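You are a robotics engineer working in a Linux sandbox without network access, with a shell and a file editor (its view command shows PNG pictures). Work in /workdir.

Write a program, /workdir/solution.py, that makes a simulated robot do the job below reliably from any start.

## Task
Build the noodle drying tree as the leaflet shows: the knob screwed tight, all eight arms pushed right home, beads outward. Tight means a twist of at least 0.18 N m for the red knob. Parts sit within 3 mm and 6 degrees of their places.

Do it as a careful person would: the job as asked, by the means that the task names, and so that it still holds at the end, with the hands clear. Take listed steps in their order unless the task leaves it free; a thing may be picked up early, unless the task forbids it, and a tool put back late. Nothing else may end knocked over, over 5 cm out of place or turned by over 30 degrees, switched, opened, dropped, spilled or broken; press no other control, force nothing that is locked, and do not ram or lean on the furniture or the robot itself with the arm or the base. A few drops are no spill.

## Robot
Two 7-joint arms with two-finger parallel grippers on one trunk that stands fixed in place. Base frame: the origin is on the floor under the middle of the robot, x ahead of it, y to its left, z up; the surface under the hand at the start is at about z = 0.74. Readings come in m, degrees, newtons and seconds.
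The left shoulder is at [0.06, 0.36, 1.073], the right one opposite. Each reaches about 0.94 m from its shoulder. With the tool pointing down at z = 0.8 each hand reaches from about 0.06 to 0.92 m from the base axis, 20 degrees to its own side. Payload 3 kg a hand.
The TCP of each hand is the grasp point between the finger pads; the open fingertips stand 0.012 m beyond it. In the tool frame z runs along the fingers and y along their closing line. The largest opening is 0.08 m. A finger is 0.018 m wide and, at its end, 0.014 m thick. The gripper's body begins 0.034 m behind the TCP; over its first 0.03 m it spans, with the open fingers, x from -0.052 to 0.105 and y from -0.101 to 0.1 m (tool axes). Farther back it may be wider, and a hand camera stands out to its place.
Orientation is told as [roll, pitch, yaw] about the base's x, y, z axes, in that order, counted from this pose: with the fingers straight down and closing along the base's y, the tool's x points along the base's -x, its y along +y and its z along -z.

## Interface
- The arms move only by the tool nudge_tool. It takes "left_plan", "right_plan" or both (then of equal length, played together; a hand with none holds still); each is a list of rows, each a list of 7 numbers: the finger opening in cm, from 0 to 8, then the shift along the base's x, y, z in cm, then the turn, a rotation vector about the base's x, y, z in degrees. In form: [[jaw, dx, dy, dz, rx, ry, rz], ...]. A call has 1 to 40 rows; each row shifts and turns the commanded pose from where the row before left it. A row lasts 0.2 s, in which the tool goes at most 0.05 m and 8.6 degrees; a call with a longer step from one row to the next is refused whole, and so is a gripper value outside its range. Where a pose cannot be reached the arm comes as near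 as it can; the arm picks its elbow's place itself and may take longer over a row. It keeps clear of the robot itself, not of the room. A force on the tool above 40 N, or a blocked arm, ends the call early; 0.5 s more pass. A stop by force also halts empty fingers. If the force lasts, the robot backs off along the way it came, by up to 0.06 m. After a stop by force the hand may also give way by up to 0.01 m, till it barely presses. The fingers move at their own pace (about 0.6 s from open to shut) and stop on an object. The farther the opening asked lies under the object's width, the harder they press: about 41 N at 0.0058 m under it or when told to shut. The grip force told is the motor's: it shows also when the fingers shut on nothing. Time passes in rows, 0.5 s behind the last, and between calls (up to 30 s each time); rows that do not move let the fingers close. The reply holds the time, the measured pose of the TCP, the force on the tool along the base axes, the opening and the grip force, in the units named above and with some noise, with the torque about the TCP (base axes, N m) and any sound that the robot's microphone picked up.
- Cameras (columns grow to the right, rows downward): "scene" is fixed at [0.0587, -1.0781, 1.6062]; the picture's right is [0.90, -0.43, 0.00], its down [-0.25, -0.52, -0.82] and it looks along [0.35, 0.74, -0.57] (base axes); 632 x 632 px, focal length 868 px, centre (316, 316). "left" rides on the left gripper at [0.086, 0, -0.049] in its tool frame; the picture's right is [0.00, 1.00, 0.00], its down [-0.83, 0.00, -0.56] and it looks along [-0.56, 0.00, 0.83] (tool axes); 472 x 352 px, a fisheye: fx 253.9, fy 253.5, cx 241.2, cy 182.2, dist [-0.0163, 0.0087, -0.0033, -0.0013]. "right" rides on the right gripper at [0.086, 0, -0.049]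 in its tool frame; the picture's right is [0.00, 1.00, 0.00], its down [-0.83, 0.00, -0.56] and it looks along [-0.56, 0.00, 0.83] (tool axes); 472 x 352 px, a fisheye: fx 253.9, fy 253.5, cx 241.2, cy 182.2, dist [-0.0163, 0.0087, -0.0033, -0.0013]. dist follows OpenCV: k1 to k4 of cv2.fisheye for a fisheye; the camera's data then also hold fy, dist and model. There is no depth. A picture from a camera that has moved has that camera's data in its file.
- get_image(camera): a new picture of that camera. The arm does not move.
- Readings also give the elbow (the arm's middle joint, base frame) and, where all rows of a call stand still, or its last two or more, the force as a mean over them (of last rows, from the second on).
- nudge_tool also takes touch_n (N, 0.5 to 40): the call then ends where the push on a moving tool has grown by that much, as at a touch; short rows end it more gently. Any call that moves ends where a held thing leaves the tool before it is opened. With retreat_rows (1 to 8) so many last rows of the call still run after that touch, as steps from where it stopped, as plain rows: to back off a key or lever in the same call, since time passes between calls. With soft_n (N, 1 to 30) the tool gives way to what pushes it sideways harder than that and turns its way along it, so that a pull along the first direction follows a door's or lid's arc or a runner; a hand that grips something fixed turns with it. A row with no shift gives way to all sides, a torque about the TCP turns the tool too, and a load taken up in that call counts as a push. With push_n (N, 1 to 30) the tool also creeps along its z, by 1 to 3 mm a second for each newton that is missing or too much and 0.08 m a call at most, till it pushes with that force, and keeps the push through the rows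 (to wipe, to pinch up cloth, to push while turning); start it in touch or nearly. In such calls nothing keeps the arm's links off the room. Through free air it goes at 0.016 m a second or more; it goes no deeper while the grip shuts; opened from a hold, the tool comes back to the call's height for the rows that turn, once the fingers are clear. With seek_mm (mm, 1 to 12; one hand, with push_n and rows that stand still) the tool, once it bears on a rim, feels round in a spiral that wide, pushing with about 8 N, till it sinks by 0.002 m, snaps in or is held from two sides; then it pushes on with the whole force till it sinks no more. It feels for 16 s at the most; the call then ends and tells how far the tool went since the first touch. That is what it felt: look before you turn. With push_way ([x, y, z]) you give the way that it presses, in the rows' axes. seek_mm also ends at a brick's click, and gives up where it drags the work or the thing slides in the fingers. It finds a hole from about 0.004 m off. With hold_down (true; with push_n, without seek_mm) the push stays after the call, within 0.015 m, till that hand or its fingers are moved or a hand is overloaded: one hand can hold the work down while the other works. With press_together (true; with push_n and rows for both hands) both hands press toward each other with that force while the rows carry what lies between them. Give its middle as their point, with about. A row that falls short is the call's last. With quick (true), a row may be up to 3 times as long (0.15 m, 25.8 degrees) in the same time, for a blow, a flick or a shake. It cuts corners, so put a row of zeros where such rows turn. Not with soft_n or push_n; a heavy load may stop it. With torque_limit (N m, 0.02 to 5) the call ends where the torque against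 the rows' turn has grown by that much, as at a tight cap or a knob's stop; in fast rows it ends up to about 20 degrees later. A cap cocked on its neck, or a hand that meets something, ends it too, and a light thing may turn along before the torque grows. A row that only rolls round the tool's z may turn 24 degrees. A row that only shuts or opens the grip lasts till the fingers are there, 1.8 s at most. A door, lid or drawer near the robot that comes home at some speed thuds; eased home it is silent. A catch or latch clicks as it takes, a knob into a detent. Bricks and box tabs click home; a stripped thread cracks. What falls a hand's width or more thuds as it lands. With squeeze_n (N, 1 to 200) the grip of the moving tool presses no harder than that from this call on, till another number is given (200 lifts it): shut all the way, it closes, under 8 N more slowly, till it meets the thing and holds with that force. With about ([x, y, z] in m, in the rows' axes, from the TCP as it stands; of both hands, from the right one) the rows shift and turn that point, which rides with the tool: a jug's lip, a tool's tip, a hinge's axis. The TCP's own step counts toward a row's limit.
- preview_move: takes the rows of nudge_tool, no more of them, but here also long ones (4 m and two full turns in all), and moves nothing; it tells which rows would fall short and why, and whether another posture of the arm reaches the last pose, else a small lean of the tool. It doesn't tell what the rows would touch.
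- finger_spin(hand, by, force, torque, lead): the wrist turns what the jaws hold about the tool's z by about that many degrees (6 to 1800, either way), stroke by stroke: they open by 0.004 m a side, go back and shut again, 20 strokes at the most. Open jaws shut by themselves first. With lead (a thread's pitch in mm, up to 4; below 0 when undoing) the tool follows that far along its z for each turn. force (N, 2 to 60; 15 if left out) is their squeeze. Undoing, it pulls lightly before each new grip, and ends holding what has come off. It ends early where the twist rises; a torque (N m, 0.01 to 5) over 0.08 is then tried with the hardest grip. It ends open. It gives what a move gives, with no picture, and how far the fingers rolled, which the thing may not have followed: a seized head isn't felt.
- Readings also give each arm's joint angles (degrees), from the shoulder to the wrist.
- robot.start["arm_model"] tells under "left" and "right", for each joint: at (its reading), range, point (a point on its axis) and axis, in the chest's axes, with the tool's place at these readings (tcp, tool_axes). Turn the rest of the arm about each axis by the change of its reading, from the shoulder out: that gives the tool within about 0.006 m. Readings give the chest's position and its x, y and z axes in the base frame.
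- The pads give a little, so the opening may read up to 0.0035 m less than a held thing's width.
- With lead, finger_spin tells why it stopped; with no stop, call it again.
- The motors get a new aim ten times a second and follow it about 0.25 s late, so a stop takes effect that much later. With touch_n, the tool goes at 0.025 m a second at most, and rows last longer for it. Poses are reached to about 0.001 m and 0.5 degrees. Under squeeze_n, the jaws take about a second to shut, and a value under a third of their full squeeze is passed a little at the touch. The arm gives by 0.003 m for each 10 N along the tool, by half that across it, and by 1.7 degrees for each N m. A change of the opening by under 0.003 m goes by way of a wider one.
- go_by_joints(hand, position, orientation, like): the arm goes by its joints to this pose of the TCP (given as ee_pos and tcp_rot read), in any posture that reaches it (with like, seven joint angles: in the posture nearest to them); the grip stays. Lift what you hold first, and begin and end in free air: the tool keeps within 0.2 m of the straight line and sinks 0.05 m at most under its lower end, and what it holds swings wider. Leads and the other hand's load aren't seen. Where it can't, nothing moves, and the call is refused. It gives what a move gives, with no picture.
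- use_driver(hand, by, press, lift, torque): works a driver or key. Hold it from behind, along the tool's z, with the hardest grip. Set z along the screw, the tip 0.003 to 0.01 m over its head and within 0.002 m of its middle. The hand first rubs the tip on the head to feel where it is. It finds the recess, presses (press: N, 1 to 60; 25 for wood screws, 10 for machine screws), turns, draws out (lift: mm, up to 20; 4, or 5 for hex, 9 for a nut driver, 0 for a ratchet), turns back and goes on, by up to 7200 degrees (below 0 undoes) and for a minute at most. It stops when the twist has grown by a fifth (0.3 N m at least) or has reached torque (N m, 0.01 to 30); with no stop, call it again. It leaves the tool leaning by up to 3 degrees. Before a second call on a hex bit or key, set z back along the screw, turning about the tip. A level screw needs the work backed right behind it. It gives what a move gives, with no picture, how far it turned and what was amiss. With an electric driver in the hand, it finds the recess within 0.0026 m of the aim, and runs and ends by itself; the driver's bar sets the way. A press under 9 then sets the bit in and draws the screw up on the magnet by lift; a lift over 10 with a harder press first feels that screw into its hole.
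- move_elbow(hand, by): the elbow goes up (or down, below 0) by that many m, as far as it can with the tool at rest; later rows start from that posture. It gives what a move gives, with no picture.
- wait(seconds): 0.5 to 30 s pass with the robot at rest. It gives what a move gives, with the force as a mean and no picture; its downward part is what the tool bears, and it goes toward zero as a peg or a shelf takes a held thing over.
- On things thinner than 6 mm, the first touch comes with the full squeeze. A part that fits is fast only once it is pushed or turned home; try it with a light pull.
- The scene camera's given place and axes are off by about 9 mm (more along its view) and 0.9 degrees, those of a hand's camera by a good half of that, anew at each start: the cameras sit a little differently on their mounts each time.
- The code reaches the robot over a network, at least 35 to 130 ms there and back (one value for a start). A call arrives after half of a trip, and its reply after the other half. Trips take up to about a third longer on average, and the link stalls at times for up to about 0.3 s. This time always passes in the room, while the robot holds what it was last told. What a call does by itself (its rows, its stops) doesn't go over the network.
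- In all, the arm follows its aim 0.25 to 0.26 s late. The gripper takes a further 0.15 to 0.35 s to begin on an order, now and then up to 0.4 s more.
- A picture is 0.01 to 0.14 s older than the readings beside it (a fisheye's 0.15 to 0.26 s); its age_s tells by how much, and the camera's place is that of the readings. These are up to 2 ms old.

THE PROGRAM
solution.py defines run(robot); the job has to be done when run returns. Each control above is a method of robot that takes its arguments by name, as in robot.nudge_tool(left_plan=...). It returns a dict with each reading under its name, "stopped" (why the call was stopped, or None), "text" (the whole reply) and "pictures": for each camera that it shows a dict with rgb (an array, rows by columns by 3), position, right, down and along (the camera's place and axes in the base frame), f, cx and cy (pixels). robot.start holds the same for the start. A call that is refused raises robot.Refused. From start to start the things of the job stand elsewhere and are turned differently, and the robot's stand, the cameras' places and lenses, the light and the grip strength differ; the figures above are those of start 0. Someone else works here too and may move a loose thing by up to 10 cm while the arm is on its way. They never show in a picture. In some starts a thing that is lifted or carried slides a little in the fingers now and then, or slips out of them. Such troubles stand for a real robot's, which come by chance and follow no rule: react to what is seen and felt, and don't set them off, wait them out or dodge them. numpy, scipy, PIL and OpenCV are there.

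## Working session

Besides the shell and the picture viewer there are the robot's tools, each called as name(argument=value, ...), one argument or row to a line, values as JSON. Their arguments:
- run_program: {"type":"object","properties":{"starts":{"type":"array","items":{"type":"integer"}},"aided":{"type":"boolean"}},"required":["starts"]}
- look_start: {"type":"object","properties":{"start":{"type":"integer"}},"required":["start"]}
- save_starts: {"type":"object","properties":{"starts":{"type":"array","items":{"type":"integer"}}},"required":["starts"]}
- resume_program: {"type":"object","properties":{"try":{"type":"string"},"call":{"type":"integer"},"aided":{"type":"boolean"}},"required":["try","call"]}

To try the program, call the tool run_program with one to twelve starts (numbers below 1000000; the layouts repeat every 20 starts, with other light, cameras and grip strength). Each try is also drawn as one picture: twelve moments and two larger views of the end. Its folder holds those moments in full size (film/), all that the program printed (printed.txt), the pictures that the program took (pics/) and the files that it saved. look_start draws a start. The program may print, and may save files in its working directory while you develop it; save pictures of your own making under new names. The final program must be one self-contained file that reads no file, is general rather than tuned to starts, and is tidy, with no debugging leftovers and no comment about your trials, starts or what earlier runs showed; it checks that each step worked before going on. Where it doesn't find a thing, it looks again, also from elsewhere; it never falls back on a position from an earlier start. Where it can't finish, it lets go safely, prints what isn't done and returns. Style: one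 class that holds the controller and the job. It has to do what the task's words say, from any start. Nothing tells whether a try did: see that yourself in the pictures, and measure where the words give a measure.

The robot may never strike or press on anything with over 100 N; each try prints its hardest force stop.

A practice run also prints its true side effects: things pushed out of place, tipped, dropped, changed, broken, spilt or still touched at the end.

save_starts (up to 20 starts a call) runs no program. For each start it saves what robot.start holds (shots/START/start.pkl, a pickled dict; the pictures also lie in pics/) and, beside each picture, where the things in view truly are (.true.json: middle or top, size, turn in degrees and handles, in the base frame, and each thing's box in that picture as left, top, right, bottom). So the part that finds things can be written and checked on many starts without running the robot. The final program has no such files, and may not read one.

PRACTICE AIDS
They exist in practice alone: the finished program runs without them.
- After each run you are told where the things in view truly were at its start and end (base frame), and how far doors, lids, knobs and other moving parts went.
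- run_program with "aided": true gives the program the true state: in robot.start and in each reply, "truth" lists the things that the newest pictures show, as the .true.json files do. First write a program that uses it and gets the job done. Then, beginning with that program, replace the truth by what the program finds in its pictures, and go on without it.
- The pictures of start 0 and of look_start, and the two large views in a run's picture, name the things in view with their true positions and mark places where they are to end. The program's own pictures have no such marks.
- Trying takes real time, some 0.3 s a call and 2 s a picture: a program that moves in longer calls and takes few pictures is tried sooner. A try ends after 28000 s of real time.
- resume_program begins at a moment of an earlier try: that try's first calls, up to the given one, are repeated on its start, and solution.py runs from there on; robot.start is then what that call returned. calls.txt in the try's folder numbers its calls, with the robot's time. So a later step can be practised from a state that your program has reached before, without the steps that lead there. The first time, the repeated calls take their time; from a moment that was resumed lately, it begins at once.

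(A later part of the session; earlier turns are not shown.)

```bash
cd /workdir; cat src/c_class.py
```

```text
# ---------------------------------------------------------------- ways to hold the parts

OPENING = {"post": 0.05, "hub": 0.06, "knob": 0.056, "arm": 0.022}
HELD_WIDTH = {"post": 0.0236, "hub": 0.033, "knob": 0.031, "arm": 0.009}
FINGER_ROOM = {"post": 0.03, "hub": 0.0085, "knob": 0.03, "arm": 0.013}
HUB_GRIP, KNOB_GRIP = 0.036, 0.019
ARM_ROLLS = np.array([0, 12, -12, 25, -25, 40, -40, 55, -55, 70, -70])
PADS = move(0, 0, 0.004)
ENTRY = {"post": SOCKET_TOP - SOCKET_FLOOR, "hub": POST_LENGTH - POST_SHOULDER, "knob": THREAD_TRAVEL + 0.002,
         "arm": HUB_RADIUS - HOLE_BOTTOM}
# How far a part is expected to sit off its grip: mm along and degrees about the tool's axes.
PLAY = {"post": (2, 0.5, 2, 0.3, 3, 0.3), "hub": (0.5, 0.3, 2, 0.2, 1, 5), "knob": (0.1, 0.1, 3, 0.1, 0.1, 0.1),
        "arm": (3, 0.5, 4, 0.5, 0.5, 0.5)}
# How to aim a part, in turn, until it goes on: mm along its x and y, degrees about its y and z. An arm's x points
# down; it is aimed a little high and tip down, since the tree leans away under the push and its hole rises.
SIDESTEPS = [(2, 0, 0, 0), (-2, 0, 0, 0), (0, 2, 0, 0), (0, -2, 0, 0)]
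SQUARE_AIMS = [(0, 0, 0, 0), (0, 0, 0, 3), (0, 0, 0, -3), *SIDESTEPS, (0, 0, 0, 6), (0, 0, 0, -6)]
AIMS = {"post": SQUARE_AIMS, "hub": SQUARE_AIMS, "knob": [(0, 0, 0, 0), *SIDESTEPS],
        "arm": [(-0.8, 0, -0.7, 0), (-3.5, 0, -2.5, 0), (2.5, 0, -0.7, 0), (-0.8, 4, -0.7, 0), (-0.8, -4, -0.7, 0),
                (-6, 2, 1, 0), (-6, -2, 1, 0), (-9.5, 0, 3, 0)]}
STANDOFF = 0.014
SHALLOW = 0.007
PROUD = 0.0013
ASKEW = 0.001
TIGHT = 0.26
BLOCKED = 28
FELL_SHORT = "fell short"
PATIENCE = 24


def side_grip(station, pitch, roll=0, flipped=False):
    """The tool's pose in the frame of a lying post or arm; the camera faces the part's first end unless flipped."""
    return (move(0, 0, station) @ yawed(roll) @ inv(LYING) @ turn(0, pitch, 0) @ yawed(180 * flipped)
            @ DOWN @ inv(PADS))


def top_grip(height, yaw, lean):
    return move(0, 0, height) @ yawed(yaw) @ turn(0, lean, 0) @ DOWN @ inv(PADS)


# Each entry is (dislike, grip).
GRIPS = {
    "post": [(abs(pitch - 22) / 15 + abs(station - 0.11) * 20 + 3 * flipped, side_grip(station, pitch, 0, flipped))
             for station in (0.11, 0.14) for pitch in (22, 12, 0, -12) for flipped in (False, True)],
    "hub": [(abs(lean) / 8, top_grip(HUB_GRIP, yaw, lean)) for yaw in range(0, 360, 15)
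            for lean in (0, 10, -10, 20, -20)],
    "knob": [(abs(lean) / 4, top_grip(KNOB_GRIP, yaw, lean)) for yaw in range(0, 360, 15)
             for lean in (0, 12, -12, 24, -24, 55, -55, 70, -70, 90, -90)],
    "arm": [(dislike, side_grip(station, pitch, 0, flipped)) for dislike, station, pitch, flipped in (
        (0, 0.08, 20, False), (0.3, 0.08, 30, False), (0.8, 0.08, 42, False), (0.4, 0.07, 13, False),
        (4, 0.08, 12, True), (4, 0.08, 0, True), (4, 0.088, -14, True), (4.5, 0.09, -24, True),
        (10, 0.103, 20, False), (10, 0.052, 13, False))],
}


class TreeBuilder:
    """Drives the robot through the job. A RuntimeError marks a step that has to be tried again."""

    def __init__(self, robot):
        self.robot = robot
        self.state = dict(robot.start)
        chest = move(self.state["chest position"])
        chest[:3, :3] = np.array(self.state["chest axes"]).T
        self.arms = {hand: arm_from_model(self.state["arm_model"][hand], chest) for hand in HANDS}
        self.aim = {hand: self.tool(hand) for hand in HANDS}
        self.opening = {hand: min(0.08, self.state[hand + "_grip_width"]) for hand in HANDS}
        self.mount = {hand: CAMERA_MOUNT for hand in HANDS}
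        self.balance = {hand: np.ones(3, np.float32) for hand in HANDS}
        self.load = {hand: None for hand in HANDS}
        self.table = 0.74
        self.parking = {hand: parking_of(self.arms[hand], self.table) for hand in HANDS}
        self.scenery = np.empty((0, 4))
        self.snags = []
        self.loose = {kind: [] for kind in OPENING}
        self.foot = None
        self.post = None
        self.fitted = []
        self.tight = False
        self.filled = set()
        self.proud = {}
        self.askew = []
        self.calibrated = False
        self.doubtful = False
        self.tried = Counter()

    # ------------------------------------------------------------ readings and plain moves

    def note(self, reply):
        self.state.update(reply)
        return reply

    def tool(self, hand):
        pose = move(self.state[hand + "_ee_pos"])
        pose[:3, :3] = Rotation.from_euler("xyz", self.state[hand + "_tcp_rot"], degrees=True).as_matrix()
        return pose @ DOWN

    def joints(self, hand):
        return np.array(self.state[hand + "_joint angles"], float)

    def plan_of(self, hand, poses):
        """The poses as the rows that the robot takes."""
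        poses = np.array([self.aim[hand], *poses])
        turns = rotvec(poses[1:, :3, :3] @ np.swapaxes(poses[:-1, :3, :3], 1, 2))
        rows = np.c_[np.full(len(turns), 100 * self.opening[hand]), 100 * np.diff(poses[:, :3, 3], axis=0), turns]
        return {hand + "_plan": rows.tolist()}

    def play(self, hand, poses, **options):
        """Sends the tool through the poses, one a row; returns why it stopped early, if it did."""
        for first in range(0, len(poses), 40):
            part = poses[first:first + 40]
            reply = self.note(self.robot.nudge_tool(**self.plan_of(hand, part), **options))
            stopped, tool = reply["stopped"], self.tool(hand)
            astray = norm((tool - part[-1])[:3, 3]) > 0.008 and "soft_n" not in options
            if not stopped and (astray or "out of reach" in reply["text"]):
                stopped = FELL_SHORT
            self.aim[hand] = tool if stopped or "soft_n" in options else part[-1]
            self.check_load(hand)
            if stopped:
                return stopped
        return None

    def line(self, hand, goal, step=0.02, **options):
        return self.play(hand, rows_to(self.aim[hand], goal, step), **options)

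    def shift(self, hand, offset, step=0.015, **options):
        return self.line(hand, move(offset) @ self.aim[hand], step, **options)

    def settle(self, hand, goal):
        """Goes to a pose close by and takes out what error the readings still show; tells whether it got there."""
        if self.line(hand, goal, 0.005, touch_n=6):
            return False
        for _ in range(3):
            tool = self.tool(hand)
            offset, twist = goal[:3, 3] - tool[:3, 3], rotvec(goal @ inv(tool))
            if norm(offset) > 0.012 or norm(twist) > 3:
                raise RuntimeError("the arm does not get to where it is sent")
            if norm(offset) < 0.0009 and norm(twist) < 0.5:
                break
            self.aim[hand] = move(-0.7 * offset) @ goal @ turn(-0.7 * twist @ goal[:3, :3])
            self.line(hand, goal)
        return True

    def set_opening(self, hand, opening):
        self.opening[hand] = opening
        self.play(hand, [self.aim[hand]] * 4)

    def check_load(self, hand):
        load = self.load[hand]
        if load and self.state[hand + "_grip_width"] < 0.4 * HELD_WIDTH[load.kind]:
            self.load[hand], self.loose[load.kind] = None, []
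            raise RuntimeError(f"the {load.kind} slipped out of the fingers")

    # ------------------------------------------------------------ choosing poses and routes

    def hub(self):
        return self.post @ SEATS["hub"]

    def tree_balls(self, holes):
        balls = [np.empty((0, 4))] if self.foot is None else [bulk("foot", self.foot)]
        balls += [bulk(kind, self.post @ SEATS[kind]) for kind in self.fitted]
        return np.concatenate(balls + [bulk("arm", self.hub() @ hole_pose(k)) for k in holes])

    def obstacles(self, holes=None, without=()):
        """Balls round all that the hand must keep clear of, leaving out the scenery or given kinds of loose part."""
        balls = [self.tree_balls(self.filled if holes is None else holes)]
        balls += [self.scenery, *self.snags] * ("scenery" not in without)
        balls += [bulk(kind, pose) for kind, poses in self.loose.items() if kind not in without for pose in poses]
        for arm in self.arms.values():
            balls.append(np.c_[arm.points[0] - np.outer([0, 0.1, 0.2, 0.3], UP), [0.135, 0.085, 0.085, 0.1]])
        return np.concatenate(balls)

    def crowding(self, tools, links, opening, balls, load=None, berth=0):
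        """Cost of hand, wrist and load coming near the balls; berth asks for a wider gap than the least."""
        spots = np.concatenate([tools[:, :3, 3], links[0].reshape(-1, 3)])
        outside = np.maximum(spots.min(0) - balls[:, :3], balls[:, :3] - spots.max(0))
        balls = balls[outside.max(1) < 0.155 + np.max(berth) + balls[:, 3]]
        if not len(balls):
            return np.zeros(len(tools))
        cost = (squeeze(box_gaps(tools, PALM_BOXES, balls).min(1), 0.016 + berth)
                + squeeze(box_gaps(tools, finger_boxes(opening), balls).min(1), 0.006 + berth)
                + squeeze(ball_gaps(*links, balls).min(1), 0.035 + berth / 2))
        if load:
            held = bulk(load.kind, load.pose)
            cost += squeeze(ball_gaps(apply(tools, held[:, :3]), held[:, 3], balls).min(1), 0.008 + berth)
        return cost

    def effort(self, hand, tools, opening, balls, solved=None, load=None, berth=0):
        """Cost of each tool pose for reach, joint limits and clearance, and the wrist's balls there."""
        arm = self.arms[hand]
        joints, miss = solved or posture_for(arm, tools)
        centres, radii = link_balls(arm, joints)
        headroom = np.minimum(lowest(tools, PALM_BOXES), (centres[..., 2] - radii).min(1)) - self.table
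        tips = lowest(tools, finger_boxes(opening)) + SHALLOW - self.table
        cost = strain(arm, joints, miss) + squeeze(headroom, 0.035) + squeeze(tips, 0.002)
        hopeful = cost < 100
        if hopeful.any():
            balls = np.r_[balls, self.parking[OTHER[hand]].balls]
            berth = np.broadcast_to(berth, len(tools))[hopeful]
            cost[hopeful] += self.crowding(tools[hopeful], (centres[hopeful], radii), opening, balls, load, berth)
        return cost, (centres, radii)

    def worst_effort(self, hand, tools, offsets, opening, balls):
        """The largest cost of each tool pose when it is also shifted by each of the offsets."""
        stacked = np.concatenate([move(offset) @ tools for offset in offsets])
        return self.effort(hand, stacked, opening, balls)[0].reshape(len(offsets), -1).max(0)

    def route_costs(self, hand, routes):
        """Follows each route as the arm will; returns the cost of its worst spot and of the whole. Away from its
        ends a route needs a wide berth, and a load is best carried low, so that it cannot fall far."""
        length = max(map(len, routes))
        poses = np.array([np.concatenate([route, route[[-1] * (length - len(route))]]) for route in routes])
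        joints, track = np.tile(self.joints(hand), (len(routes), 1)), []
        for row in range(length):
            joints, miss = inverse(self.arms[hand], poses[:, row], joints, 2)
            track.append(np.c_[joints, miss])
        real = np.arange(2 * length - 1) < np.array([2 * len(route) - 1 for route in routes])[:, None]
        poses, track, load = with_midpoints(poses), with_midpoints(np.stack(track, 1))[real], self.load[hand]
        from_start, from_goal = (norm((poses - end)[..., :3, 3], axis=-1) for end in (self.aim[hand], poses[0, -1]))
        berth = np.clip(0.3 * np.minimum(from_start, from_goal) - 0.01, 0, 0.045)[real]
        tools, opening = poses[real], HELD_WIDTH[load.kind] if load else self.opening[hand]
        cost = self.effort(hand, tools, opening, self.obstacles(), (track[:, :7], track[:, 7]), load, berth)[0]
        bottom = lowest(tools, finger_boxes(opening))
        if load:
            held = bulk(load.kind, load.pose)
            bottom = np.minimum(bottom, (apply(tools, held[:, :3])[..., 2] - held[:, 3]).min(1))
        costs = np.zeros(real.shape)
        costs[real] = cost + squeeze(bottom - self.table - 0.02, 0.02)
        unavoidable = costs[:, 0].min() * np.clip(1.5 - from_start / 0.06, 0, 1)
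        costs = np.maximum(0, costs - unavoidable)
        lofty = 4 * (poses[..., 2, 3].max(1) - self.table) * bool(load)
        return costs.max(1), 0.5 * costs.max(1) + 0.075 * costs.sum(1) + 0.0075 * real.sum(1) + lofty

    def routes(self, hand, goal, effort):
        """Rows that lead to the goal: straight, by way of a greater height, or also sloping and round about."""
        start, shoulder = self.aim[hand], self.arms[hand].points[0]

        def exits(pose, height):
            ways = [UP]
            if effort > 1:
                ways += [UP + 0.6 * unit((shoulder - pose[:3, 3]) * [1, 1, 0])]
                ways += [-pose[:3, 2]] * int(0.35 < -pose[2, 2] < 0.99)
            rise = max(0, height - pose[2, 3])
            return [move(way * rise / way[2]) @ pose for way in (ways if rise > 0.01 else ways[:1])]

        found = []
        for height in self.table + np.array([0.13, 0.21, 0.29, 0.35, 0.42] if effort else [0.0]):
            for first, last, way_round in itertools.product(exits(start, height), exits(goal, height), (0, 1, -1)):
                if abs(twist_between(first, last) + 360 * way_round) > 320:
                    continue
                across = rows_to(first, last, 0.04, way_round)
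                bows = [np.zeros(3)] + [shoulder + [0.42, 0, 0] - across[len(across) // 2, :3, 3]] * (effort > 1)
                for bow in bows:
                    bowed = across.copy()
                    bowed[:-1, :2, 3] += 0.5 * np.outer(np.sin(np.linspace(0, np.pi, len(across))[1:]), bow[:2])
                    found.append(evened([start, *rows_to(start, first, 0.03), *bowed, *rows_to(last, goal, 0.03)]))
        return found

    def find_route(self, hand, goal):
        """The best route to the goal that is free and that the robot says it can follow, or None."""
        options = []
        for effort, good_enough in enumerate((0.5, 2, BLOCKED)):
            routes = self.routes(hand, goal, effort)
            options = sorted([*options, *zip(*self.route_costs(hand, routes), routes)], key=lambda option: option[1])
            for _ in range(3 * max(1, effort)):
                if not options or options[0][0] > good_enough:
                    break
                route = options.pop(0)[2]
                thinned = route[::-1][::len(route) // 40 + 1][::-1]
                if hand + " hand would fall short" not in self.robot.preview_move(**self.plan_of(hand, thinned)):
                    return [*route, goal]
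        return None

    def travel(self, hand, goal, making_room=True):
        """Takes the hand to the goal through free air, setting out afresh if the arm gets wound up."""
        if making_room:
            self.park(OTHER[hand])
        for afresh in (False, True):
< truncated lines 280-295 >
...    """Whether the arm, going on from its present posture, cannot take this pose close by or meets a part.
        The scenery is mapped too large for so fine a test; the last stretch is felt."""
        solved = inverse(self.arms[hand], tool[None], self.joints(hand)[None], 6)
        return self.effort(hand, tool[None], opening, self.obstacles(without=["scenery"]), solved)[0][0] > BLOCKED

    def raise_elbow(self, hand):
        """Brings an elbow that has drifted sideways back up."""
        arm = self.arms[hand]
        relaxed = posture_for(arm, self.aim[hand][None])[0]
        wanted, present = forward(arm, np.array([relaxed[0], self.joints(hand)]))[1][:, 3, 2]
        if wanted > present + 0.02:
            self.note(self.robot.move_elbow(hand=hand, by=float(wanted - present)))

    def unwind(self, hand):
        """Takes the hand high up and, if need be, away from the shoulder; then by its joints to the parking posture."""
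        parking, shoulder, high = self.parking[hand], self.arms[hand].points[0], self.aim[hand].copy()
        if high[2, 3] < parking.pose[2, 3] - 0.02:
            high[:3, 3] += (parking.pose - high)[:3, 3] * [0.3, 0.3, 1]
            route = self.find_route(hand, high)
            if not route or self.play(hand, route):
                roomy = shoulder + [0.5, 0, 0] - self.aim[hand][:3, 3]
                self.shift(hand, 0.04 * (UP + unit(roomy * [1, 1, 0])), 0.005, touch_n=3)
                if self.aim[hand][2, 3] < parking.pose[2, 3] - 0.05:
                    raise RuntimeError(f"the {hand} arm does not get up")
        for reach in (0, 0.55, 0.65):
            outward = (self.aim[hand][:3, 3] - shoulder) * [1, 1, 0]
            if norm(outward) < reach:
                self.play(hand, self.find_route(hand, move(reach * unit(outward) - outward) @ self.aim[hand]) or [])
            with contextlib.suppress(self.robot.Refused):
                self.note(self.robot.go_by_joints(hand=hand, position=parking.pose[:3, 3].tolist(),
                                                  orientation=[0.0, 0.0, 0.0], like=parking.joints.tolist()))
                self.aim[hand] = parking.pose
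                return
        raise RuntimeError(f"the {hand} arm finds no way to unwind")

    def park(self, hand):
        """Takes the hand up and aside, and unwinds the arm there."""
        if norm((self.aim[hand] - self.parking[hand].pose)[:3, 3]) > 0.02:
            self.travel(hand, self.parking[hand].pose, making_room=False)
            if abs(self.joints(hand) - self.parking[hand].joints).max() > 25:
                self.unwind(hand)

    # ------------------------------------------------------------ seeing

    def picture(self, hand):
        """A white-balanced picture from the hand's camera, taken once the hand stands still."""
        for _ in range(4):
            before = self.tool(hand)
            self.note(self.robot.wait(seconds=0.5))
            if norm(self.tool(hand)[:3, 3] - before[:3, 3]) < 0.0004:
                break
        self.check_load(hand)
        shot = self.robot.get_image(camera=hand)["pictures"][hand]
        lens = SimpleNamespace(focal=np.array([shot["f"], shot["fy"]]), centre=np.array([shot["cx"], shot["cy"]]),
                               dist=np.array(shot["dist"]))
        rgb = np.asarray(shot["rgb"], np.float32)
        table = (rgb[..., 2] > 1.2 * rgb[..., 0]) & (rgb[..., 2] > 1.08 * rgb[..., 1]) & (rgb.sum(2) > 100)
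        if table.mean() > 0.08:
            self.balance[hand] = (TABLE_COLOUR / np.median(rgb[table], 0)).astype(np.float32)
        rgb = rgb * self.balance[hand]
        clear = clear_pixels(lens, rgb.shape[:2], self.mount[hand], self.state[hand + "_grip_width"])
        return SimpleNamespace(hand=hand, tool=self.tool(hand), lens=lens, rgb=rgb, tints=tints(rgb), clear=clear,
                               well_clear=cv2.erode(clear, np.ones((19, 19))))

    def camera(self, view):
        return view.tool @ self.mount[view.hand]

    def free_hands(self):
        return [hand for hand in HANDS if not self.load[hand]]

    def look(self, target, distance, pitch=25, roll=0, aside=0, earlier=(), hands=None, variety=0):
        """Takes a picture of the target with the hand and heading that are easiest and differ from earlier views."""
        sight = distance * (turn(8, aside, 0) @ move(UP))[:3, 3]
        stances = [(0, pitch, roll, 1), (1.5, pitch - 15, roll / 2, 1), (3, 0, 0, 1), (4, -15, 0, 1),
                   (9, 0, 0, 1.4), (12, 0, 0, 1.9)]
        options = []
        for hand in hands or self.free_hands():
            tools = np.array([move(target) @ yawed(yaw) @ turn(lean_x, lean_y, 0) @ DOWN
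                              @ move(-apply(self.mount[hand], farther * sight))
                              for _, lean_y, lean_x, farther in stances for yaw in range(0, 360, 15)])
            cost = self.worst_effort(hand, tools, [0 * UP, -0.015 * UP], 0.08, self.obstacles())
            cost += np.repeat([stance[0] for stance in stances], 24)
            cost += norm(rotvec(tools @ inv(self.aim[hand])), axis=1) / 150
            cost += 2 * norm(tools[:, :3, 3] - self.aim[hand][:3, 3], axis=1)
            for view in earlier:
                cost += 5 * np.exp(-norm((tools @ self.mount[hand] - self.camera(view))[:, :3, 3], axis=1) / 0.05)
                cost += variety * np.exp(-norm(rotvec(tools @ inv(view.tool)), axis=1) / 60)
            options.append((cost.min(), hand, tools[cost.argmin()]))
        _, hand, tool = min(options, key=lambda option: option[0])
        if not self.load[hand]:
            self.opening[hand] = 0.08
        self.travel(hand, tool)
        return self.picture(hand)

    def survey(self, round_no=0):
        """Pictures of the whole table from high up; later rounds look from other places."""
        views = []
        for hand in self.free_hands():
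            side = np.sign(self.arms[hand].points[0, 1])
            self.opening[hand] = 0.08
            stations = [[(0.42, 0.33, 20, 0), (0.64, 0.22, 10, 0)],
                        [(0.4, 0.12, 25, -20), (0.6, 0.45, 12, 0), (0.6, -0.05, 8, -25)]][round_no % 2]
            for x, y, pitch, yaw in stations:
                self.travel(hand, move(x, side * y, self.table + 0.37) @ yawed(side * yaw) @ turn(0, pitch, 0) @ DOWN)
                views.append(self.picture(hand))
        return views

    def candidates(self, kind, views):
        xs, ys = np.arange(0.1, 1.2, 0.003), np.arange(-0.8, 0.8, 0.003)
        maps = seen_from_above(views, [self.camera(view) for view in views], xs, ys, self.table + 0.02)
        if kind != "foot":
            maps["white"] *= np.hypot(*np.meshgrid(xs - self.foot[0, 3], ys - self.foot[1, 3])) > 0.1
        maps["on table"] = ndimage.binary_dilation(table_area(maps["table"]), iterations=5)
        return match_pattern(kind, maps, xs, ys, self.table)

    def map_scenery(self, views):
        self.scenery = standing_things(views, [self.camera(view) for view in views], self.table)
        self.prune_scenery()

    def prune_scenery(self):
        """Leaves as scenery only the standing things that are not parts of the tree."""
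        parts = np.concatenate([self.tree_balls(()), *(bulk(kind, pose) for kind, poses in self.loose.items()
                                                       for pose in poses)])
        gaps = (norm(self.scenery[:, None, :2] - parts[:, :2], axis=2) - parts[:, 3]).min(1, initial=1)
        self.scenery = self.scenery[gaps > 0.03]

    def refine(self, kind, pose, views, spread, reaches=(10, 5, 2.5, 2), shape=None):
        """Fits a standing or lying part; spread is (sideways mm, height mm, tilt and heading degrees)."""
        sideways, height, tilt, yaw = spread
        middle = move(middle_of(kind, pose))

        def placed(values):
            return middle @ nudged(values) @ inv(middle) @ pose

        fit = fit_outline(shape or SHAPES[kind], views, lambda values, view: inv(self.camera(view)) @ placed(values),
                          [sideways, sideways, height, tilt, tilt, yaw], reaches)
        fit.pose = placed(fit.values)
        return fit

    def square_up(self, kind, pose, views):
        """Turns a round part about its axis until its square hole fits the pictures."""
        fits = [self.refine(kind, pose @ yawed(yaw), views, (0.3, 0.1, 0.1, 15), (4, 3, 2)) for yaw in range(0, 90, 15)]
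        square = 2 if kind == "foot" else 1
        return max(fits, key=lambda fit: fit.support + np.nan_to_num(fit.shares[square])).pose

    def levelled(self, kind, pose):
        """The part's usual resting pose at this place, or None if it does not rest that way."""
        resting, middle = PATTERNS[kind][0], middle_of(kind, pose)
        level = yawed(twist_between(resting, pose)) @ resting
        level[:3, 3] += np.r_[middle[:2], self.table] - middle_of(kind, level) * [1, 1, 0]
        return level if norm(middle_of(kind, level) - middle) < 0.004 and level[:3, 2] @ pose[:3, 2] > 0.995 else None

    def confirm(self, kind, pose, views):
        """The exact pose of a part that seems to lie at pose, or None if the close views do not show it there."""
        pose = self.refine(kind, pose, views, (8, 8, 3, 4), (14, 8, 4), SHAPES[kind][:1 + (kind == "arm")]).pose
        level = self.levelled(kind, pose)
        pose, play = (pose, 3) if level is None else (level, 0.1)
        if kind in ("foot", "hub"):
            pose = self.square_up(kind, pose, views)
        fit = self.refine(kind, pose, views, (3, play, play, 10), (4, 2.5, 2))
        if kind == "knob" and (level is None or fit.support < 0.8):
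            middle = move(apply(fit.pose, 0.017 * UP))
            starts = [middle @ yawed(yaw) @ turn(0, tilt, 0) @ move(0, 0, -0.017)
                      for yaw in range(0, 360, 30) for tilt in (90, 130, 175)]
            toppled = max((self.refine(kind, start, views, (4, 3, 1, 15), (10, 6, 4, 2.5, 2)) for start in starts),
                          key=lambda fit: fit.support)
            fit = toppled if toppled.support > fit.support + 0.05 else fit
        return fit.pose if fit.support > 0.5 and not (kind == "arm" and fit.shares[1] < 0.25) else None

    def inspect(self, kind, target, found):
        """Looks closely at a place from two sides, and adds the parts that are confirmed there to found."""
        distance = 0.17 if kind in ("hub", "knob") else 0.22
        close = [self.look(target, distance)]
        close.append(self.look(target, distance, 5, earlier=close, hands=[close[0].hand]))
        for score, pose in self.candidates(kind, close[:1])[:10]:
            if score > 0.3 and norm(middle_of(kind, pose) - target) < 0.13:
                pose = self.confirm(kind, pose, close)
                if pose is not None and all(norm(middle_of(kind, pose) - middle_of(kind, other)) > 0.009
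                                            for other in found):
                    found.append(pose)

    def pick_out(self, kind, count, views):
        """Takes close looks at the likeliest places in the views until count parts are confirmed."""
        found, looked, tall = [], [], self.scenery[self.scenery[:, 2] > self.table + 0.07]
        places = [middle_of(kind, pose) for _, pose in self.candidates(kind, views)]
        places = [place for place in places if norm(tall[:, :2] - place[:2], axis=1).min(initial=1) > 0.03][:count + 4]
        for target in places:
            if len(found) >= count or any(norm(target - place) < 0.07 for place in looked):
                continue
            if kind == "arm":
                target = np.mean([place for place in places if norm(place - target) < 0.125], 0)
            looked.append(target)
            self.attempt(self.inspect, kind, target, found)
        return found

    def search(self, kind, count=1):
        """Looks over the table afresh, from ever other places, until count parts of this kind are found."""
        found = []
        for round_no in range(3):
            views = self.survey(round_no)
            found = max(found, self.pick_out(kind, count, views), key=len)
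            if len(found) >= count or (found and round_no):
                return found
        raise RuntimeError(f"no {kind} is to be seen on the table")

    def locate(self, kind, count=1):
        if not self.loose[kind]:
            self.loose[kind] = self.search(kind, count)
            self.prune_scenery()
        return self.loose[kind]

    def calibrate(self, foot):
        """Finds how the hands' cameras really sit, and the foot's exact pose, from many views of the foot."""
        views = []
        for hand in HANDS[::-1]:
            own = []
            for distance, pitch, roll, aside in ((0.33, 20, 0, 30), (0.2, 35, 0, 0), (0.21, 20, 28, -12),
                                                 (0.2, -5, 0, 0), (0.21, 20, -28, 12), (0.33, 20, 0, -30)):
                own.append(self.look(foot[:3, 3] + 0.03 * UP, distance, pitch, roll, aside, own, [hand], variety=3))
            views += own
        for shape, size, reaches in ((SHAPES["foot"][:1], 1, (25, 14, 7, 4)), (SHAPES["foot"], 0.5, (4, 2.5, 2, 2))):
            def mounted(values, hand):
                return self.mount[hand] @ nudged(values[6:] if hand == "left" else values)

            def standing(values):
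                return move(values[12:15] / 1000) @ foot @ yawed(values[15])

            fit = fit_outline(shape, views,
                              lambda values, view: inv(view.tool @ mounted(values, view.hand)) @ standing(values),
                              size * np.array([8, 8, 8, 1, 1, 1] * 2 + [15, 15, 10, 5]), reaches)
            self.mount = {hand: mounted(fit.values, hand) for hand in HANDS}
            foot = standing(fit.values)
            if size == 1:
                foot = self.square_up("foot", foot, views[1::3])
        if fit.support < 0.6:
            raise RuntimeError("the views of the foot do not agree")
        self.table = foot[2, 3]
        self.place_foot(foot)
        return views

    def place_foot(self, foot):
        self.foot, self.post = foot, foot @ move(0, 0, SOCKET_FLOOR)

    def take_stock(self):
        """Finds the foot, calibrates the cameras on it, and finds all other parts."""
        self.foot, views = None, []
        for round_no in range(3):
            views += self.survey(round_no)
            feet = self.candidates("foot", views)
            if feet and feet[0][0] > 0.6:
                break
        if not feet:
            raise RuntimeError("the foot is not to be seen")
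        self.foot = feet[0][1]
        for kind in self.loose:
            self.loose[kind] = [pose for _, pose in self.candidates(kind, views)[:8 if kind == "arm" else 1]]
        self.map_scenery(views)
        views += self.calibrate(self.foot)
        for kind in ("knob", "hub", "arm", "post"):
            self.loose[kind] = self.pick_out(kind, 8 if kind == "arm" else 1, views)
        self.map_scenery(views)
        self.calibrated = self.doubtful = True
```

```bash
cd /workdir; sed -n 1,280p src/d_job.py; cat dev/hooks.py dev/r2.py
```

```text
    # ------------------------------------------------------------ checking the tree and the load

    def see_foot(self, views):
        fit = self.refine("foot", self.foot, views, (1, 0.1, 0.05, 1), (8, 4, 2))
        if fit.support > 0.45 and not self.fitted:
            self.place_foot(fit.pose)
        return fit.support > 0.45

    def see_fitted(self, kind, views):
        """Fits the post, or the hub on it, with the lean that the socket allows; tells whether it is there.
        The square post keeps the hub in line with the foot, so only a clear turn of its holes is believed."""
        fit = fit_outline(FITTED_SHAPES[kind], views,
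                          lambda values, view: inv(self.camera(view)) @ self.post @ nudged(values) @ SEATS[kind],
                          (0.2, 0.2, 0.15, 1, 1, 3 if kind == "post" else 0.01), (22, 12, 6, 3, 2))
        post = self.post @ nudged(fit.values)
        if fit.support < 0.4 or post[2, 2] < np.cos(np.radians(4)):
            return False
        if kind == "hub":
            turned, weight = sum((bore_offset(view, inv(self.camera(view)) @ post @ SEATS["hub"], hole)
                                  for view in views for hole in range(8) if hole not in self.filled), np.zeros(2))
            skew = twist_between(self.foot, post)
            seen = skew + turned / (weight + 0.003)
            post = post @ yawed(seen * (abs(seen) > 4) - skew)
        self.post = post
        return True

    def see_knob(self, views):
        """How far the knob stands above its seat, or None if it is not on the post."""
        seat = self.post @ SEATS["knob"]
        fit = self.refine("knob", seat @ move(0, 0, THREAD_TRAVEL / 2), views, (0.7, 4, 2, 1))
        return (inv(seat) @ fit.pose)[2, 3] if fit.support > 0.5 else None

    def see_arm(self, hole, views):
        """The pose of the arm in this hole, or None if there is none."""
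        fits = []
        for out, droop, play in ((0, DROOP, 0.03), (0.008, 2.7, 1), (0.016, 5, 2)):
            start = self.hub() @ hole_pose(hole) @ move(0, 0, out) @ turn(0, droop, 0)
            fit = fit_outline(FITTED_SHAPES["arm"], views,
                              lambda values, view: inv(self.camera(view)) @ start @ nudged(values),
                              (2 * play, 1, 5, 3, play, 0.1), (14, 7, 3, 2))
            rod, bead = fit.shares
            fits.append((rod + np.nan_to_num(bead) - 10 * out, rod, start @ nudged(fit.values)))
        _, share, pose = max(fits, key=lambda fit: fit[0])
        return pose if share > 0.45 else None

    def offset_in_hole(self, hole, pose, station):
        """How far a place along an arm lies below, beside and outward of where it belongs."""
        return apply(inv(self.hub() @ hole_pose(hole)) @ pose, station * UP) - station * UP

    def see_arms(self, views):
        """Notes which holes are filled, and which arms stand proud or lie askew. The holes are loose, so only
        the arms' roots show the hub's exact heading."""
        arms = {hole: pose for hole in range(8) if self.tight and (pose := self.see_arm(hole, views)) is not None}
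        if len(arms) == 8:
            root = ENTRY["arm"] / 2
            aside = np.mean([self.offset_in_hole(hole, pose, root)[1] for hole, pose in arms.items()])
            self.post = self.post @ yawed(np.degrees(aside / (HOLE_BOTTOM + root)))
            self.foot = self.foot @ yawed(twist_between(self.foot, self.post))
        offsets = {hole: self.offset_in_hole(hole, pose, ARM_MIDDLE) for hole, pose in arms.items()}
        self.filled = set(arms)
        self.proud = {hole: arms[hole] for hole, (_, _, out) in offsets.items()
                      if out > PROUD * (2 if self.tried["press", hole] > 1 else 1)}
        self.askew = [hole for hole, (_, aside, _) in offsets.items()
                      if abs(aside) > ASKEW * (1 + 0.6 * self.tried["straighten", hole])]

    def tree_views(self):
        target, views = apply(self.hub(), HOLE_HEIGHT * UP), []
        for distance, pitch in [(0.21, -8), (0.21, -8)] + [(0.25, 20), (0.24, 5)] * bool(self.filled):
            views.append(self.look(target, distance, pitch, earlier=views, hands=views and [views[0].hand], variety=3))
        return views

    def follow_foot(self):
        """Finds a foot that was moved, keeping above whatever stands in it; returns new views of the tree."""
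        def move_to(foot):
            change = foot @ yawed(90 * round(twist_between(foot, self.foot) / 90)) @ inv(self.foot)
            self.foot, self.post = change @ self.foot, change @ self.post

        for round_no in range(2):
            for _, place in self.candidates("foot", self.survey(round_no))[:1]:
                move_to(move((place - self.foot)[:3, 3]) @ self.foot)
                views = self.tree_views()
                foot = self.confirm("foot", self.foot, views)
                if foot is not None:
                    move_to(foot)
                    return views
        raise RuntimeError("the foot is not to be seen")

    def review(self):
        """Looks at the tree and notes which parts really are on it."""
        views = self.tree_views()
        if not (self.see_foot(views) or self.see_fitted("hub", views)):
            views = self.follow_foot()
        self.fitted = (["post", "hub"] if self.see_fitted("hub", views) else
                       ["post"] if self.see_fitted("post", views) else [])
        height = self.see_knob(views) if "hub" in self.fitted else None
        self.fitted += ["knob"] * (height is not None)
        self.tight = self.tight and height is not None and height < 0.003
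        self.see_arms(views)
        self.doubtful = False

    def measure_load(self, view):
        """Finds how the part really sits between the fingers, where it may have slid or swung."""
        load = self.load[view.hand]

        def slid(values):
            return PADS @ nudged(values) @ inv(PADS)

        def fit_from(start, reaches):
            fit = fit_outline(HELD_SHAPES[load.kind], [view],
                              lambda values, _: inv(self.mount[view.hand]) @ slid(values) @ start,
                              PLAY[load.kind], reaches)
            fit.pose = slid(fit.values) @ start
            return fit

        best = fit_from(load.pose, (8, 4, 2.5, 2))
        if best.support < 0.5:
            starts = itertools.product((-9, 0, 9), (-4, 0, 4), (-24, -12, 0, 12, 24))
            fits = [fit_from(slid([x, 0, z, 0, swing, 0]) @ load.pose, (16, 8, 4, 2)) for x, z, swing in starts]
            other = max(fits, key=lambda fit: fit.support)
            best = other if other.support > max(0.55, best.support + 0.1) else best
        if best.support < 0.3:
            raise RuntimeError(f"the {load.kind} does not sit in the fingers as it should")
        load.pose = best.pose

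    # ------------------------------------------------------------ picking up and putting on

    def grasp(self, hand, kind, pose, grip, approach):
        """Comes the last bit along the approach, stays just clear of what the part lies on, and shuts the fingers.
        Where that fails, the fingers' places count as snags, so that the next grip is another one."""
        tool = pose @ grip
        floor = max(self.table + 0.001, (tool @ PADS)[2, 3] - FINGER_ROOM[kind])
        tool[2, 3] += max(0, floor - lowest(tool[None], finger_boxes(OPENING[kind]))[0])
        free = self.settle(hand, move(0.028 * approach) @ tool)
        touched = not free or self.shift(hand, -0.028 * approach, 0.004, touch_n=3)
        if touched or self.state[hand + "_contact_force"] @ approach > 1.8:
            self.shift(hand, 0.0012 * approach)
        if (self.tool(hand) - pose @ grip)[:3, 3] @ approach < SHALLOW:
            self.set_opening(hand, 0)
            if abs(self.state[hand + "_grip_width"] - HELD_WIDTH[kind]) < 0.003:
                offset = (inv(self.tool(hand)) @ pose @ grip)[:3, 3] * [1, 0, 1]
                self.load[hand] = SimpleNamespace(kind=kind, pose=move(offset) @ inv(grip), home=pose, returns=0)
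                self.snags = []
                return
        self.snags.append(np.c_[apply(tool, finger_boxes(OPENING[kind])[::2].mean(1)), [0.005, 0.005]])
        self.release(hand, kind, approach)
        raise RuntimeError(f"the fingers did not close on the {kind}")

    def release(self, hand, kind, away):
        self.load[hand] = None
        self.set_opening(hand, OPENING[kind])
        self.shift(hand, 0.05 * away, 0.01)

    def fetch(self, hand, kind, number, grip, roll=0):
        """Picks up a loose part, after a last look that it still lies where it was seen."""
        pose = self.loose[kind][number] @ yawed(roll)
        self.opening[hand] = OPENING[kind]
        self.travel(hand, move(0.06 * UP) @ pose @ grip)
        fit = self.refine(kind, pose, [self.picture(hand)], (2, 0.2, 0.1, 2), (8, 4, 2.5, 2))
        others, self.loose[kind] = self.loose[kind][:number] + self.loose[kind][number + 1:], []
        if fit.support < 0.45:
            raise RuntimeError(f"the {kind} no longer lies where it was")
        if self.blocked(hand, fit.pose @ grip, OPENING[kind]):
            raise RuntimeError(f"there is no room to pick up the {kind} this way")
        self.grasp(hand, kind, fit.pose, grip, UP)
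        self.loose[kind] = others
        self.shift(hand, 0.04 * UP, 0.008)

    def put_back(self, hand):
        """Lays the load down where it came from or, if the hand does not get there, turned or nearer to the foot.
        A load that already sits in the tree is only let go."""
        load = self.load[hand]
        if load.home is None:
            return self.release(hand, load.kind, -self.aim[hand][:3, 2])
        middle = middle_of(load.kind, load.home)
        inward = (self.foot[:3, 3] - middle) * [1, 1, 0]
        tools = np.array([move(middle + share * inward) @ yawed(yaw) @ move(-middle) @ load.home @ inv(load.pose)
                          for share in (0, 0.2, 0.4) for yaw in range(0, 360, 30)])
        cost = self.effort(hand, tools, OPENING[load.kind], self.obstacles(), load=load)[0]
        cost[1:] += BLOCKED / 2
        load.returns += 1
        self.travel(hand, move(0.05 * UP) @ tools[np.argsort(cost)[load.returns // 3]])
        self.shift(hand, -0.058 * UP, 0.003, touch_n=3)
        self.loose[load.kind] = []
        return self.release(hand, load.kind, UP)

    def faces_seat(self, hand):
        """Whether the hand's camera has the seat in view while the load goes on."""
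        load = self.load[hand]
        return load.pose[0, 2] < 0 if load.kind == "arm" else load.pose[2, 2] < -0.8

    def sight_tree(self, view, insist=True):
        """Finds the tree's lean in a picture that also shows the load. From close by, too little of it may show."""
        load, known = self.load[view.hand], self.post
        view = masked(view, self.camera(view), bulk(load.kind, view.tool @ load.pose))
        if not self.see_fitted(self.fitted[:2][-1], [view]) and insist:
            raise RuntimeError("the tree is not where it was")
        if load.kind != "arm":
            self.post = known

    def take_aim(self, hand, insist):
        """Measures the load and the tree, as far as they show; a knob that is held from the side goes on by feel."""
        in_view = self.faces_seat(hand)
        if in_view or self.load[hand].kind != "knob":
            view = self.picture(hand)
            self.measure_load(view)
            if in_view:
                self.sight_tree(view, insist)

    def line_up(self, hand, seat, heights):
        """Brings the load before its seat on the tree, aiming it by looks from these heights above that place."""
        load = self.load[hand]
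        if load.kind == "arm" and not self.faces_seat(hand):
            self.sight_tree(self.look(apply(self.hub(), HOLE_HEIGHT * UP), 0.22, 5, aside=28, hands=[hand]))
        before = seat @ move(0, 0, ENTRY[load.kind] + STANDOFF)

        def place(height):
            return move(height * UP) @ self.post @ before @ inv(load.pose)

        self.travel(hand, place(heights[0]))
        for number, lower in enumerate((*heights[1:], 0)):
            self.take_aim(hand, insist=number == 0)
            if self.blocked(hand, self.post @ seat @ inv(load.pose), HELD_WIDTH[load.kind]):
                raise RuntimeError(f"there is no room to put the {load.kind} on this way")
            if self.line(hand, place(lower), 0.005, touch_n=5):
                self.shift(hand, heights[0] * UP)
                raise RuntimeError(f"the {load.kind} touched something before its seat")

    def shortfall(self, hand, seat):
        return (inv(self.post @ seat) @ self.tool(hand) @ self.load[hand].pose)[2, 3]

    def push_in(self, hand, seat, beyond, force, seated):
        """Pushes the load along its axis till it bears; where it is not seated then, it tries a little aside."""
        load, target = self.load[hand], self.post @ seat
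        gap, axis = ENTRY[load.kind] + STANDOFF / 2, target[:3, 2]
        for x, y, pitch, twist in AIMS[load.kind]:
            self.settle(hand, target @ nudged([x, y, 1000 * gap, 0, pitch, twist]) @ inv(load.pose))
            bears = self.shift(hand, -(self.shortfall(hand, seat) + beyond) * axis, 0.0013, touch_n=force)
            if bears and seated():
                return
            self.shift(hand, (gap - self.shortfall(hand, seat)) * axis, 0.003)
            if not bears:
                break
        self.shift(hand, STANDOFF * axis)
        raise RuntimeError(f"the {load.kind} does not go onto its seat")

    def ease_in(self, hand, seat, force):
        """Keeps a steady push on the load and gives way sideways, till it goes no deeper; returns the shortfall."""
        way, short = -(self.post @ seat)[:3, 2], self.shortfall(hand, seat)
        for _ in range(5):
            self.play(hand, [self.aim[hand]] * 12, push_n=force, push_way=way.tolist(), soft_n=1)
            before, short = short, self.shortfall(hand, seat)
            if before - short < 0.0007 or short < -0.006:
                break
        return short

    def feel_socket(self, hand):
        """Tells by a light push to the side whether walls are round the post's lower end."""
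        self.shift(hand, 0.002 * UP)
        start = self.tool(hand)
        walled = self.shift(hand, 0.006 * start[:3, 1], 0.0004, touch_n=2)
        self.line(hand, start)
        if not walled:
            self.shift(hand, (ENTRY["post"] + STANDOFF) * UP)
            raise RuntimeError("the foot's socket is not where it was")
        return True

    def weigh(self, hand):
        return -self.note(self.robot.wait(seconds=1.5))[hand + "_mean force"][2]

    def feel_thread(self, hand, own_weight):
        """Tells by a light pull whether the knob has caught the thread, for then the post comes along."""
        self.shift(hand, 0.0045 * UP, 0.002)
        caught = self.weigh(hand) > own_weight + 0.8
        self.shift(hand, -0.006 * UP, 0.001, touch_n=4)
        return caught

    def choose_grip(self, kind, pose):
        """The hand, grip and seat with which the part is easiest both to pick up and to put on."""
        dislikes, grips = (np.array(column) for column in zip(*GRIPS[kind]))


# ---- development hooks
import pickle as _pk, time as _tm, traceback as _tb, os as _os
np.set_printoptions(linewidth=200, suppress=True, precision=2)
_LOG = open('trace.txt', 'w'); _N = [0, 0]
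def dbg(*a): print(*a, file=_LOG, flush=True)
def _p(M):
    M = np.asarray(M); return f"{np.round(M[:3,3]*1000,1)}z{np.round(M[:3,2],3)}x{heading(M[:3,0]):.1f}"
_B = [None]
def _yaw(): return heading(_B[0].post[:3, 0]) if _B[0] is not None and _B[0].post is not None else 0
class Proxy:
    def __init__(s, robot): s._r = robot; s.start = robot.start; s.Refused = robot.Refused; s.st = dict(robot.start); s.truth = {}
    def __getattr__(s, name):
        f = getattr(s._r, name)
        def g(**k):
            _N[0] += 1
            o = f(**k)
            if name == 'get_image':
                _N[1] += 1; c = k['camera']; s.truth = o.get('truth') or []
                _pk.dump(dict(cam=c, pic=o['pictures'][c], read={a: b for a, b in s.st.items() if a not in ('pictures', 'truth', 'arm_model')}, truth=o.get('truth')), open(f'v{_N[1]:03d}.pkl', 'wb'))
                near = ''
                if s.truth and s.st[c + '_grip_width'] < 0.04:
                    T = move(s.st[c + '_ee_pos']); T[:3, :3] = Rotation.from_euler('xyz', s.st[c + '_tcp_rot'], degrees=True).as_matrix(); T = T @ DOWN
                    t = min(s.truth, key=lambda t: norm(np.array(t['centre']) - T[:3, 3])); near = f"{t['name']} in tool {apply(inv(T), t['centre'])*1000} tilt {t['tilt']}"
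                hub = [t for t in s.truth if t['name'] == 'green hub' and t['centre'][2] > .95]
                if hub: near += f" TRUE hub {np.array(hub[0]['centre'][:2])*1000} {hub[0]['yaw']} " + ' '.join(f"{round((heading(np.subtract(t['centre'],hub[0]['centre'])) - _yaw()) / 45) % 8}:{norm(np.subtract(t['centre'], hub[0]['centre'])[:2])*1000-83:.1f}/{t['tilt']-90}" for t in s.truth if t['name'] == 'drying arm' and .95 < t['centre'][2] < .975)
                dbg(f'  #{_N[0]} picture {_N[1]} {c}', near)
            elif name == 'preview_move':
                if 'would fall short:' in o['text']: dbg(f'  #{_N[0]} preview', o['text'][:170])
            else:
                s.st.update(o)
                h = k.get('hand') or ('left' if 'left_plan' in k else 'right' if 'right_plan' in k else None)
                extra = {a: b for a, b in o.items() if not a.startswith(('left_', 'right_', 'chest', 'truth', 'pictures', 'text', 'time_s', 'stopped')) and 'allow' not in a}
                if h or extra: h = h or 'right'; dbg(f"  #{_N[0]} t{o['time_s']:.0f} {name[:6]} {h[0]} n{len(k.get(h+'_plan',[]))} p{np.array(s.st[h+'_ee_pos'])*1000} F{s.st[h+'_contact_force']} w{s.st[h+'_grip_width']} q{np.round(s.st[h+'_joint angles']).astype(int)}", {a: b for a, b in k.items() if 'plan' not in a and a not in ('hand','like','position','orientation')} or '', (o['stopped'] or '').split('; the comm')[0].replace('the force on the tool changed by as much as was asked','touch').replace('stopped in ',''), extra or '')
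            return o
        return g
def _wrap(name, show):
    f = getattr(TreeBuilder, name, None)
    if f is None: return
    def g(self, *a, **k):
        t = _tm.process_time()
        try: r = f(self, *a, **k)
        except Exception as e:
            dbg('!!', name, repr(e)); raise
        m = show(self, r, *a, **k)
        if m: dbg(name, m, f'({_tm.process_time()-t:.1f}s)')
        return r
    setattr(TreeBuilder, name, g)
def _fit(r): return f"sup {r.support:.2f} sh{r.shares[:3]} sc {r.scatter:.2f} d{r.values}"
_wrap('route_costs', lambda s, r, h, routes: f"{h[0]} n{len(routes)} worst {r[0][r[1].argmin()]:.1f} cost {r[1].min():.1f}" if len(routes) > 3 and (r[0][r[1].argmin()] > 2 or len(routes) > 20) else None)
_wrap('candidates', lambda s, r, kind, v: f"{kind} {np.array([x[0] for x in r[:11]])}")
_wrap('refine', lambda s, r, kind, pose, views, spread, *a, **k: f"{kind} {_fit(r)} {_p(r.pose)}" if spread != (0.3, 0.1, 0.1, 15) and spread[0] != 8 else None)
_wrap('calibrate', lambda s, r, f: f"foot {_p(s.foot)} " + ' '.join(f"{h} {(inv(CAMERA_MOUNT)@s.mount[h])[:3,3]*1000}{rotvec(inv(CAMERA_MOUNT)@s.mount[h])}" for h in HANDS))
_wrap('map_scenery', lambda s, r, v: f"{len(s.scenery)}")
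def _save(b, name):
    _pk.dump({k: v for k, v in b.__dict__.items() if k not in ('robot', 'state')}, open(name + '.pkl', 'wb'))
_fo = fit_outline; _last = [None]
def fit_outline(*a, **k):
    r = _fo(*a, **k); _last[0] = r; return r
_wrap('see_foot', lambda s, r, v: f"{r}")
_wrap('see_fitted', lambda s, r, kind, v: f"{kind} {r} {_fit(_last[0])} hub {_p(s.hub())}")
_wrap('see_knob', lambda s, r, v: f"{r}")
def _rel(s, hole, pose):
    d = inv(s.hub() @ hole_pose(hole)) @ pose; return f"rel {d[:3,3]*1000} {rotvec(d)[:2]}"
_wrap('see_arm', lambda s, r, hole, v: f"{hole} " + ('None' if r is None else _rel(s, hole, r)))
_ml = TreeBuilder.measure_load
def _measure_load(s, view):
    l = s.load[view.hand]; old = l.pose.copy(); _pk.dump(dict(kind=l.kind, pose=old, post=s.post, fitted=s.fitted, filled=s.filled), open(f'l{_N[1]:03d}.pkl', 'wb'))
    first = [None]; n = [0]
    global fit_outline
    keep = fit_outline
    def spy(*a, **k):
        r = keep(*a, **k); first[0] = first[0] or r; n[0] += 1; return r
    fit_outline = spy
    try: _ml(s, view)
    finally:
        fit_outline = keep; d = inv(PADS) @ l.pose @ inv(old) @ PADS
        dbg('measure_load', l.kind, f"n{n[0]} first sup {first[0].support:.2f} sh{first[0].shares[:2]} sc {first[0].scatter:.2f} change {d[:3,3]*1000}{rotvec(d)}")
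TreeBuilder.measure_load = _measure_load
_wrap('choose_grip', lambda s, r, kind, pose: f"{kind} {r[0]} grip {_p(r[1])} seat {heading(r[2][:3,0]):.0f}")
_wrap('plan_arm', lambda s, r, rods: f"{r.hand} hole {r.hole} rod {r.rod} grip {_p(r.grip)} roll {r.roll} cost {r.cost:.1f}")
_wrap('shortfall', lambda s, r, *a: f"{r*1000:.1f}")
_wrap('review', lambda s, r: f"{s.fitted} {s.tight} {s.filled} proud {list(s.proud)} askew {s.askew}")
_wrap('offset_in_hole', lambda s, r, hole, pose, st: f'{hole} {r*1000}' if st > .05 else None)
_wrap('reach_for_arm', lambda s, r, hole, pose: f'{hole} {r[0]} grip {_p(r[1])} goal {_p(pose @ r[1])}')
_wrap('unwind', lambda s, r, h: f"{h}")
_wrap('screw_down', lambda s, r, h: f"{r} {s.state[h+'_wrist_torque']}")
_wrap('fit_upright', lambda s, r, kind: _save(s, kind) or f"DONE {kind} call {_N[0]}")
_wrap('fit_knob', lambda s, r: _save(s, 'knob') or f"DONE knob call {_N[0]}")
_wrap('fit_arm', lambda s, r: _save(s, f'arm{len(s.filled)}') or f"DONE arm {len(s.filled)} call {_N[0]}")
_wrap('take_stock', lambda s, r: _save(s, 'stock') or f"DONE stock call {_N[0]}")
def _resume(robot, path):
    b = TreeBuilder.__new__(TreeBuilder); b.__dict__.update(_pk.load(open(path, 'rb'))); b.robot = Proxy(robot); b.state = _pk.load(open(path + '.state', 'rb')); b.robot.st.update(b.state); _B[0] = b; return b
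def _save(b, name):
    _pk.dump({k: v for k, v in b.__dict__.items() if k not in ('robot', 'state')}, open(name + '.pkl', 'wb'))
    _pk.dump({k: v for k, v in b.state.items() if k not in ('pictures', 'truth')}, open(name + '.pkl.state', 'wb'))

_at = TreeBuilder.attempt
_S = []
def _attempt(s, step, *a):
    _B[0] = s
    _save(s, f'step{_N[0]:04d}'); dbg(f'STEP call {_N[0]} t{s.state["time_s"]:.0f}')
    try: step(*a)
    except (RuntimeError, s.robot.Refused) as e:
        dbg('SETBACK', repr(e), [f.name for f in _tb.extract_tb(e.__traceback__) if f.name not in ('g', '_attempt', 'next_step')]); s.doubtful = True
        _S.append(f'#{_N[0]} {str(e)[:70]}')
        if len(_S) > _LIMIT: raise KeyboardInterrupt
TreeBuilder.attempt = _attempt
_LIMIT = 6
def _go(b):
    try: b.build()
    except KeyboardInterrupt: print('GAVE UP', b.left_to_do())
    except Exception as e: dbg(_tb.format_exc()); print('CRASH', repr(e))
    print(*_S, sep=' | '); dbg('END', _tm.process_time())
def run(robot):
    _go(TreeBuilder(Proxy(robot)))
```

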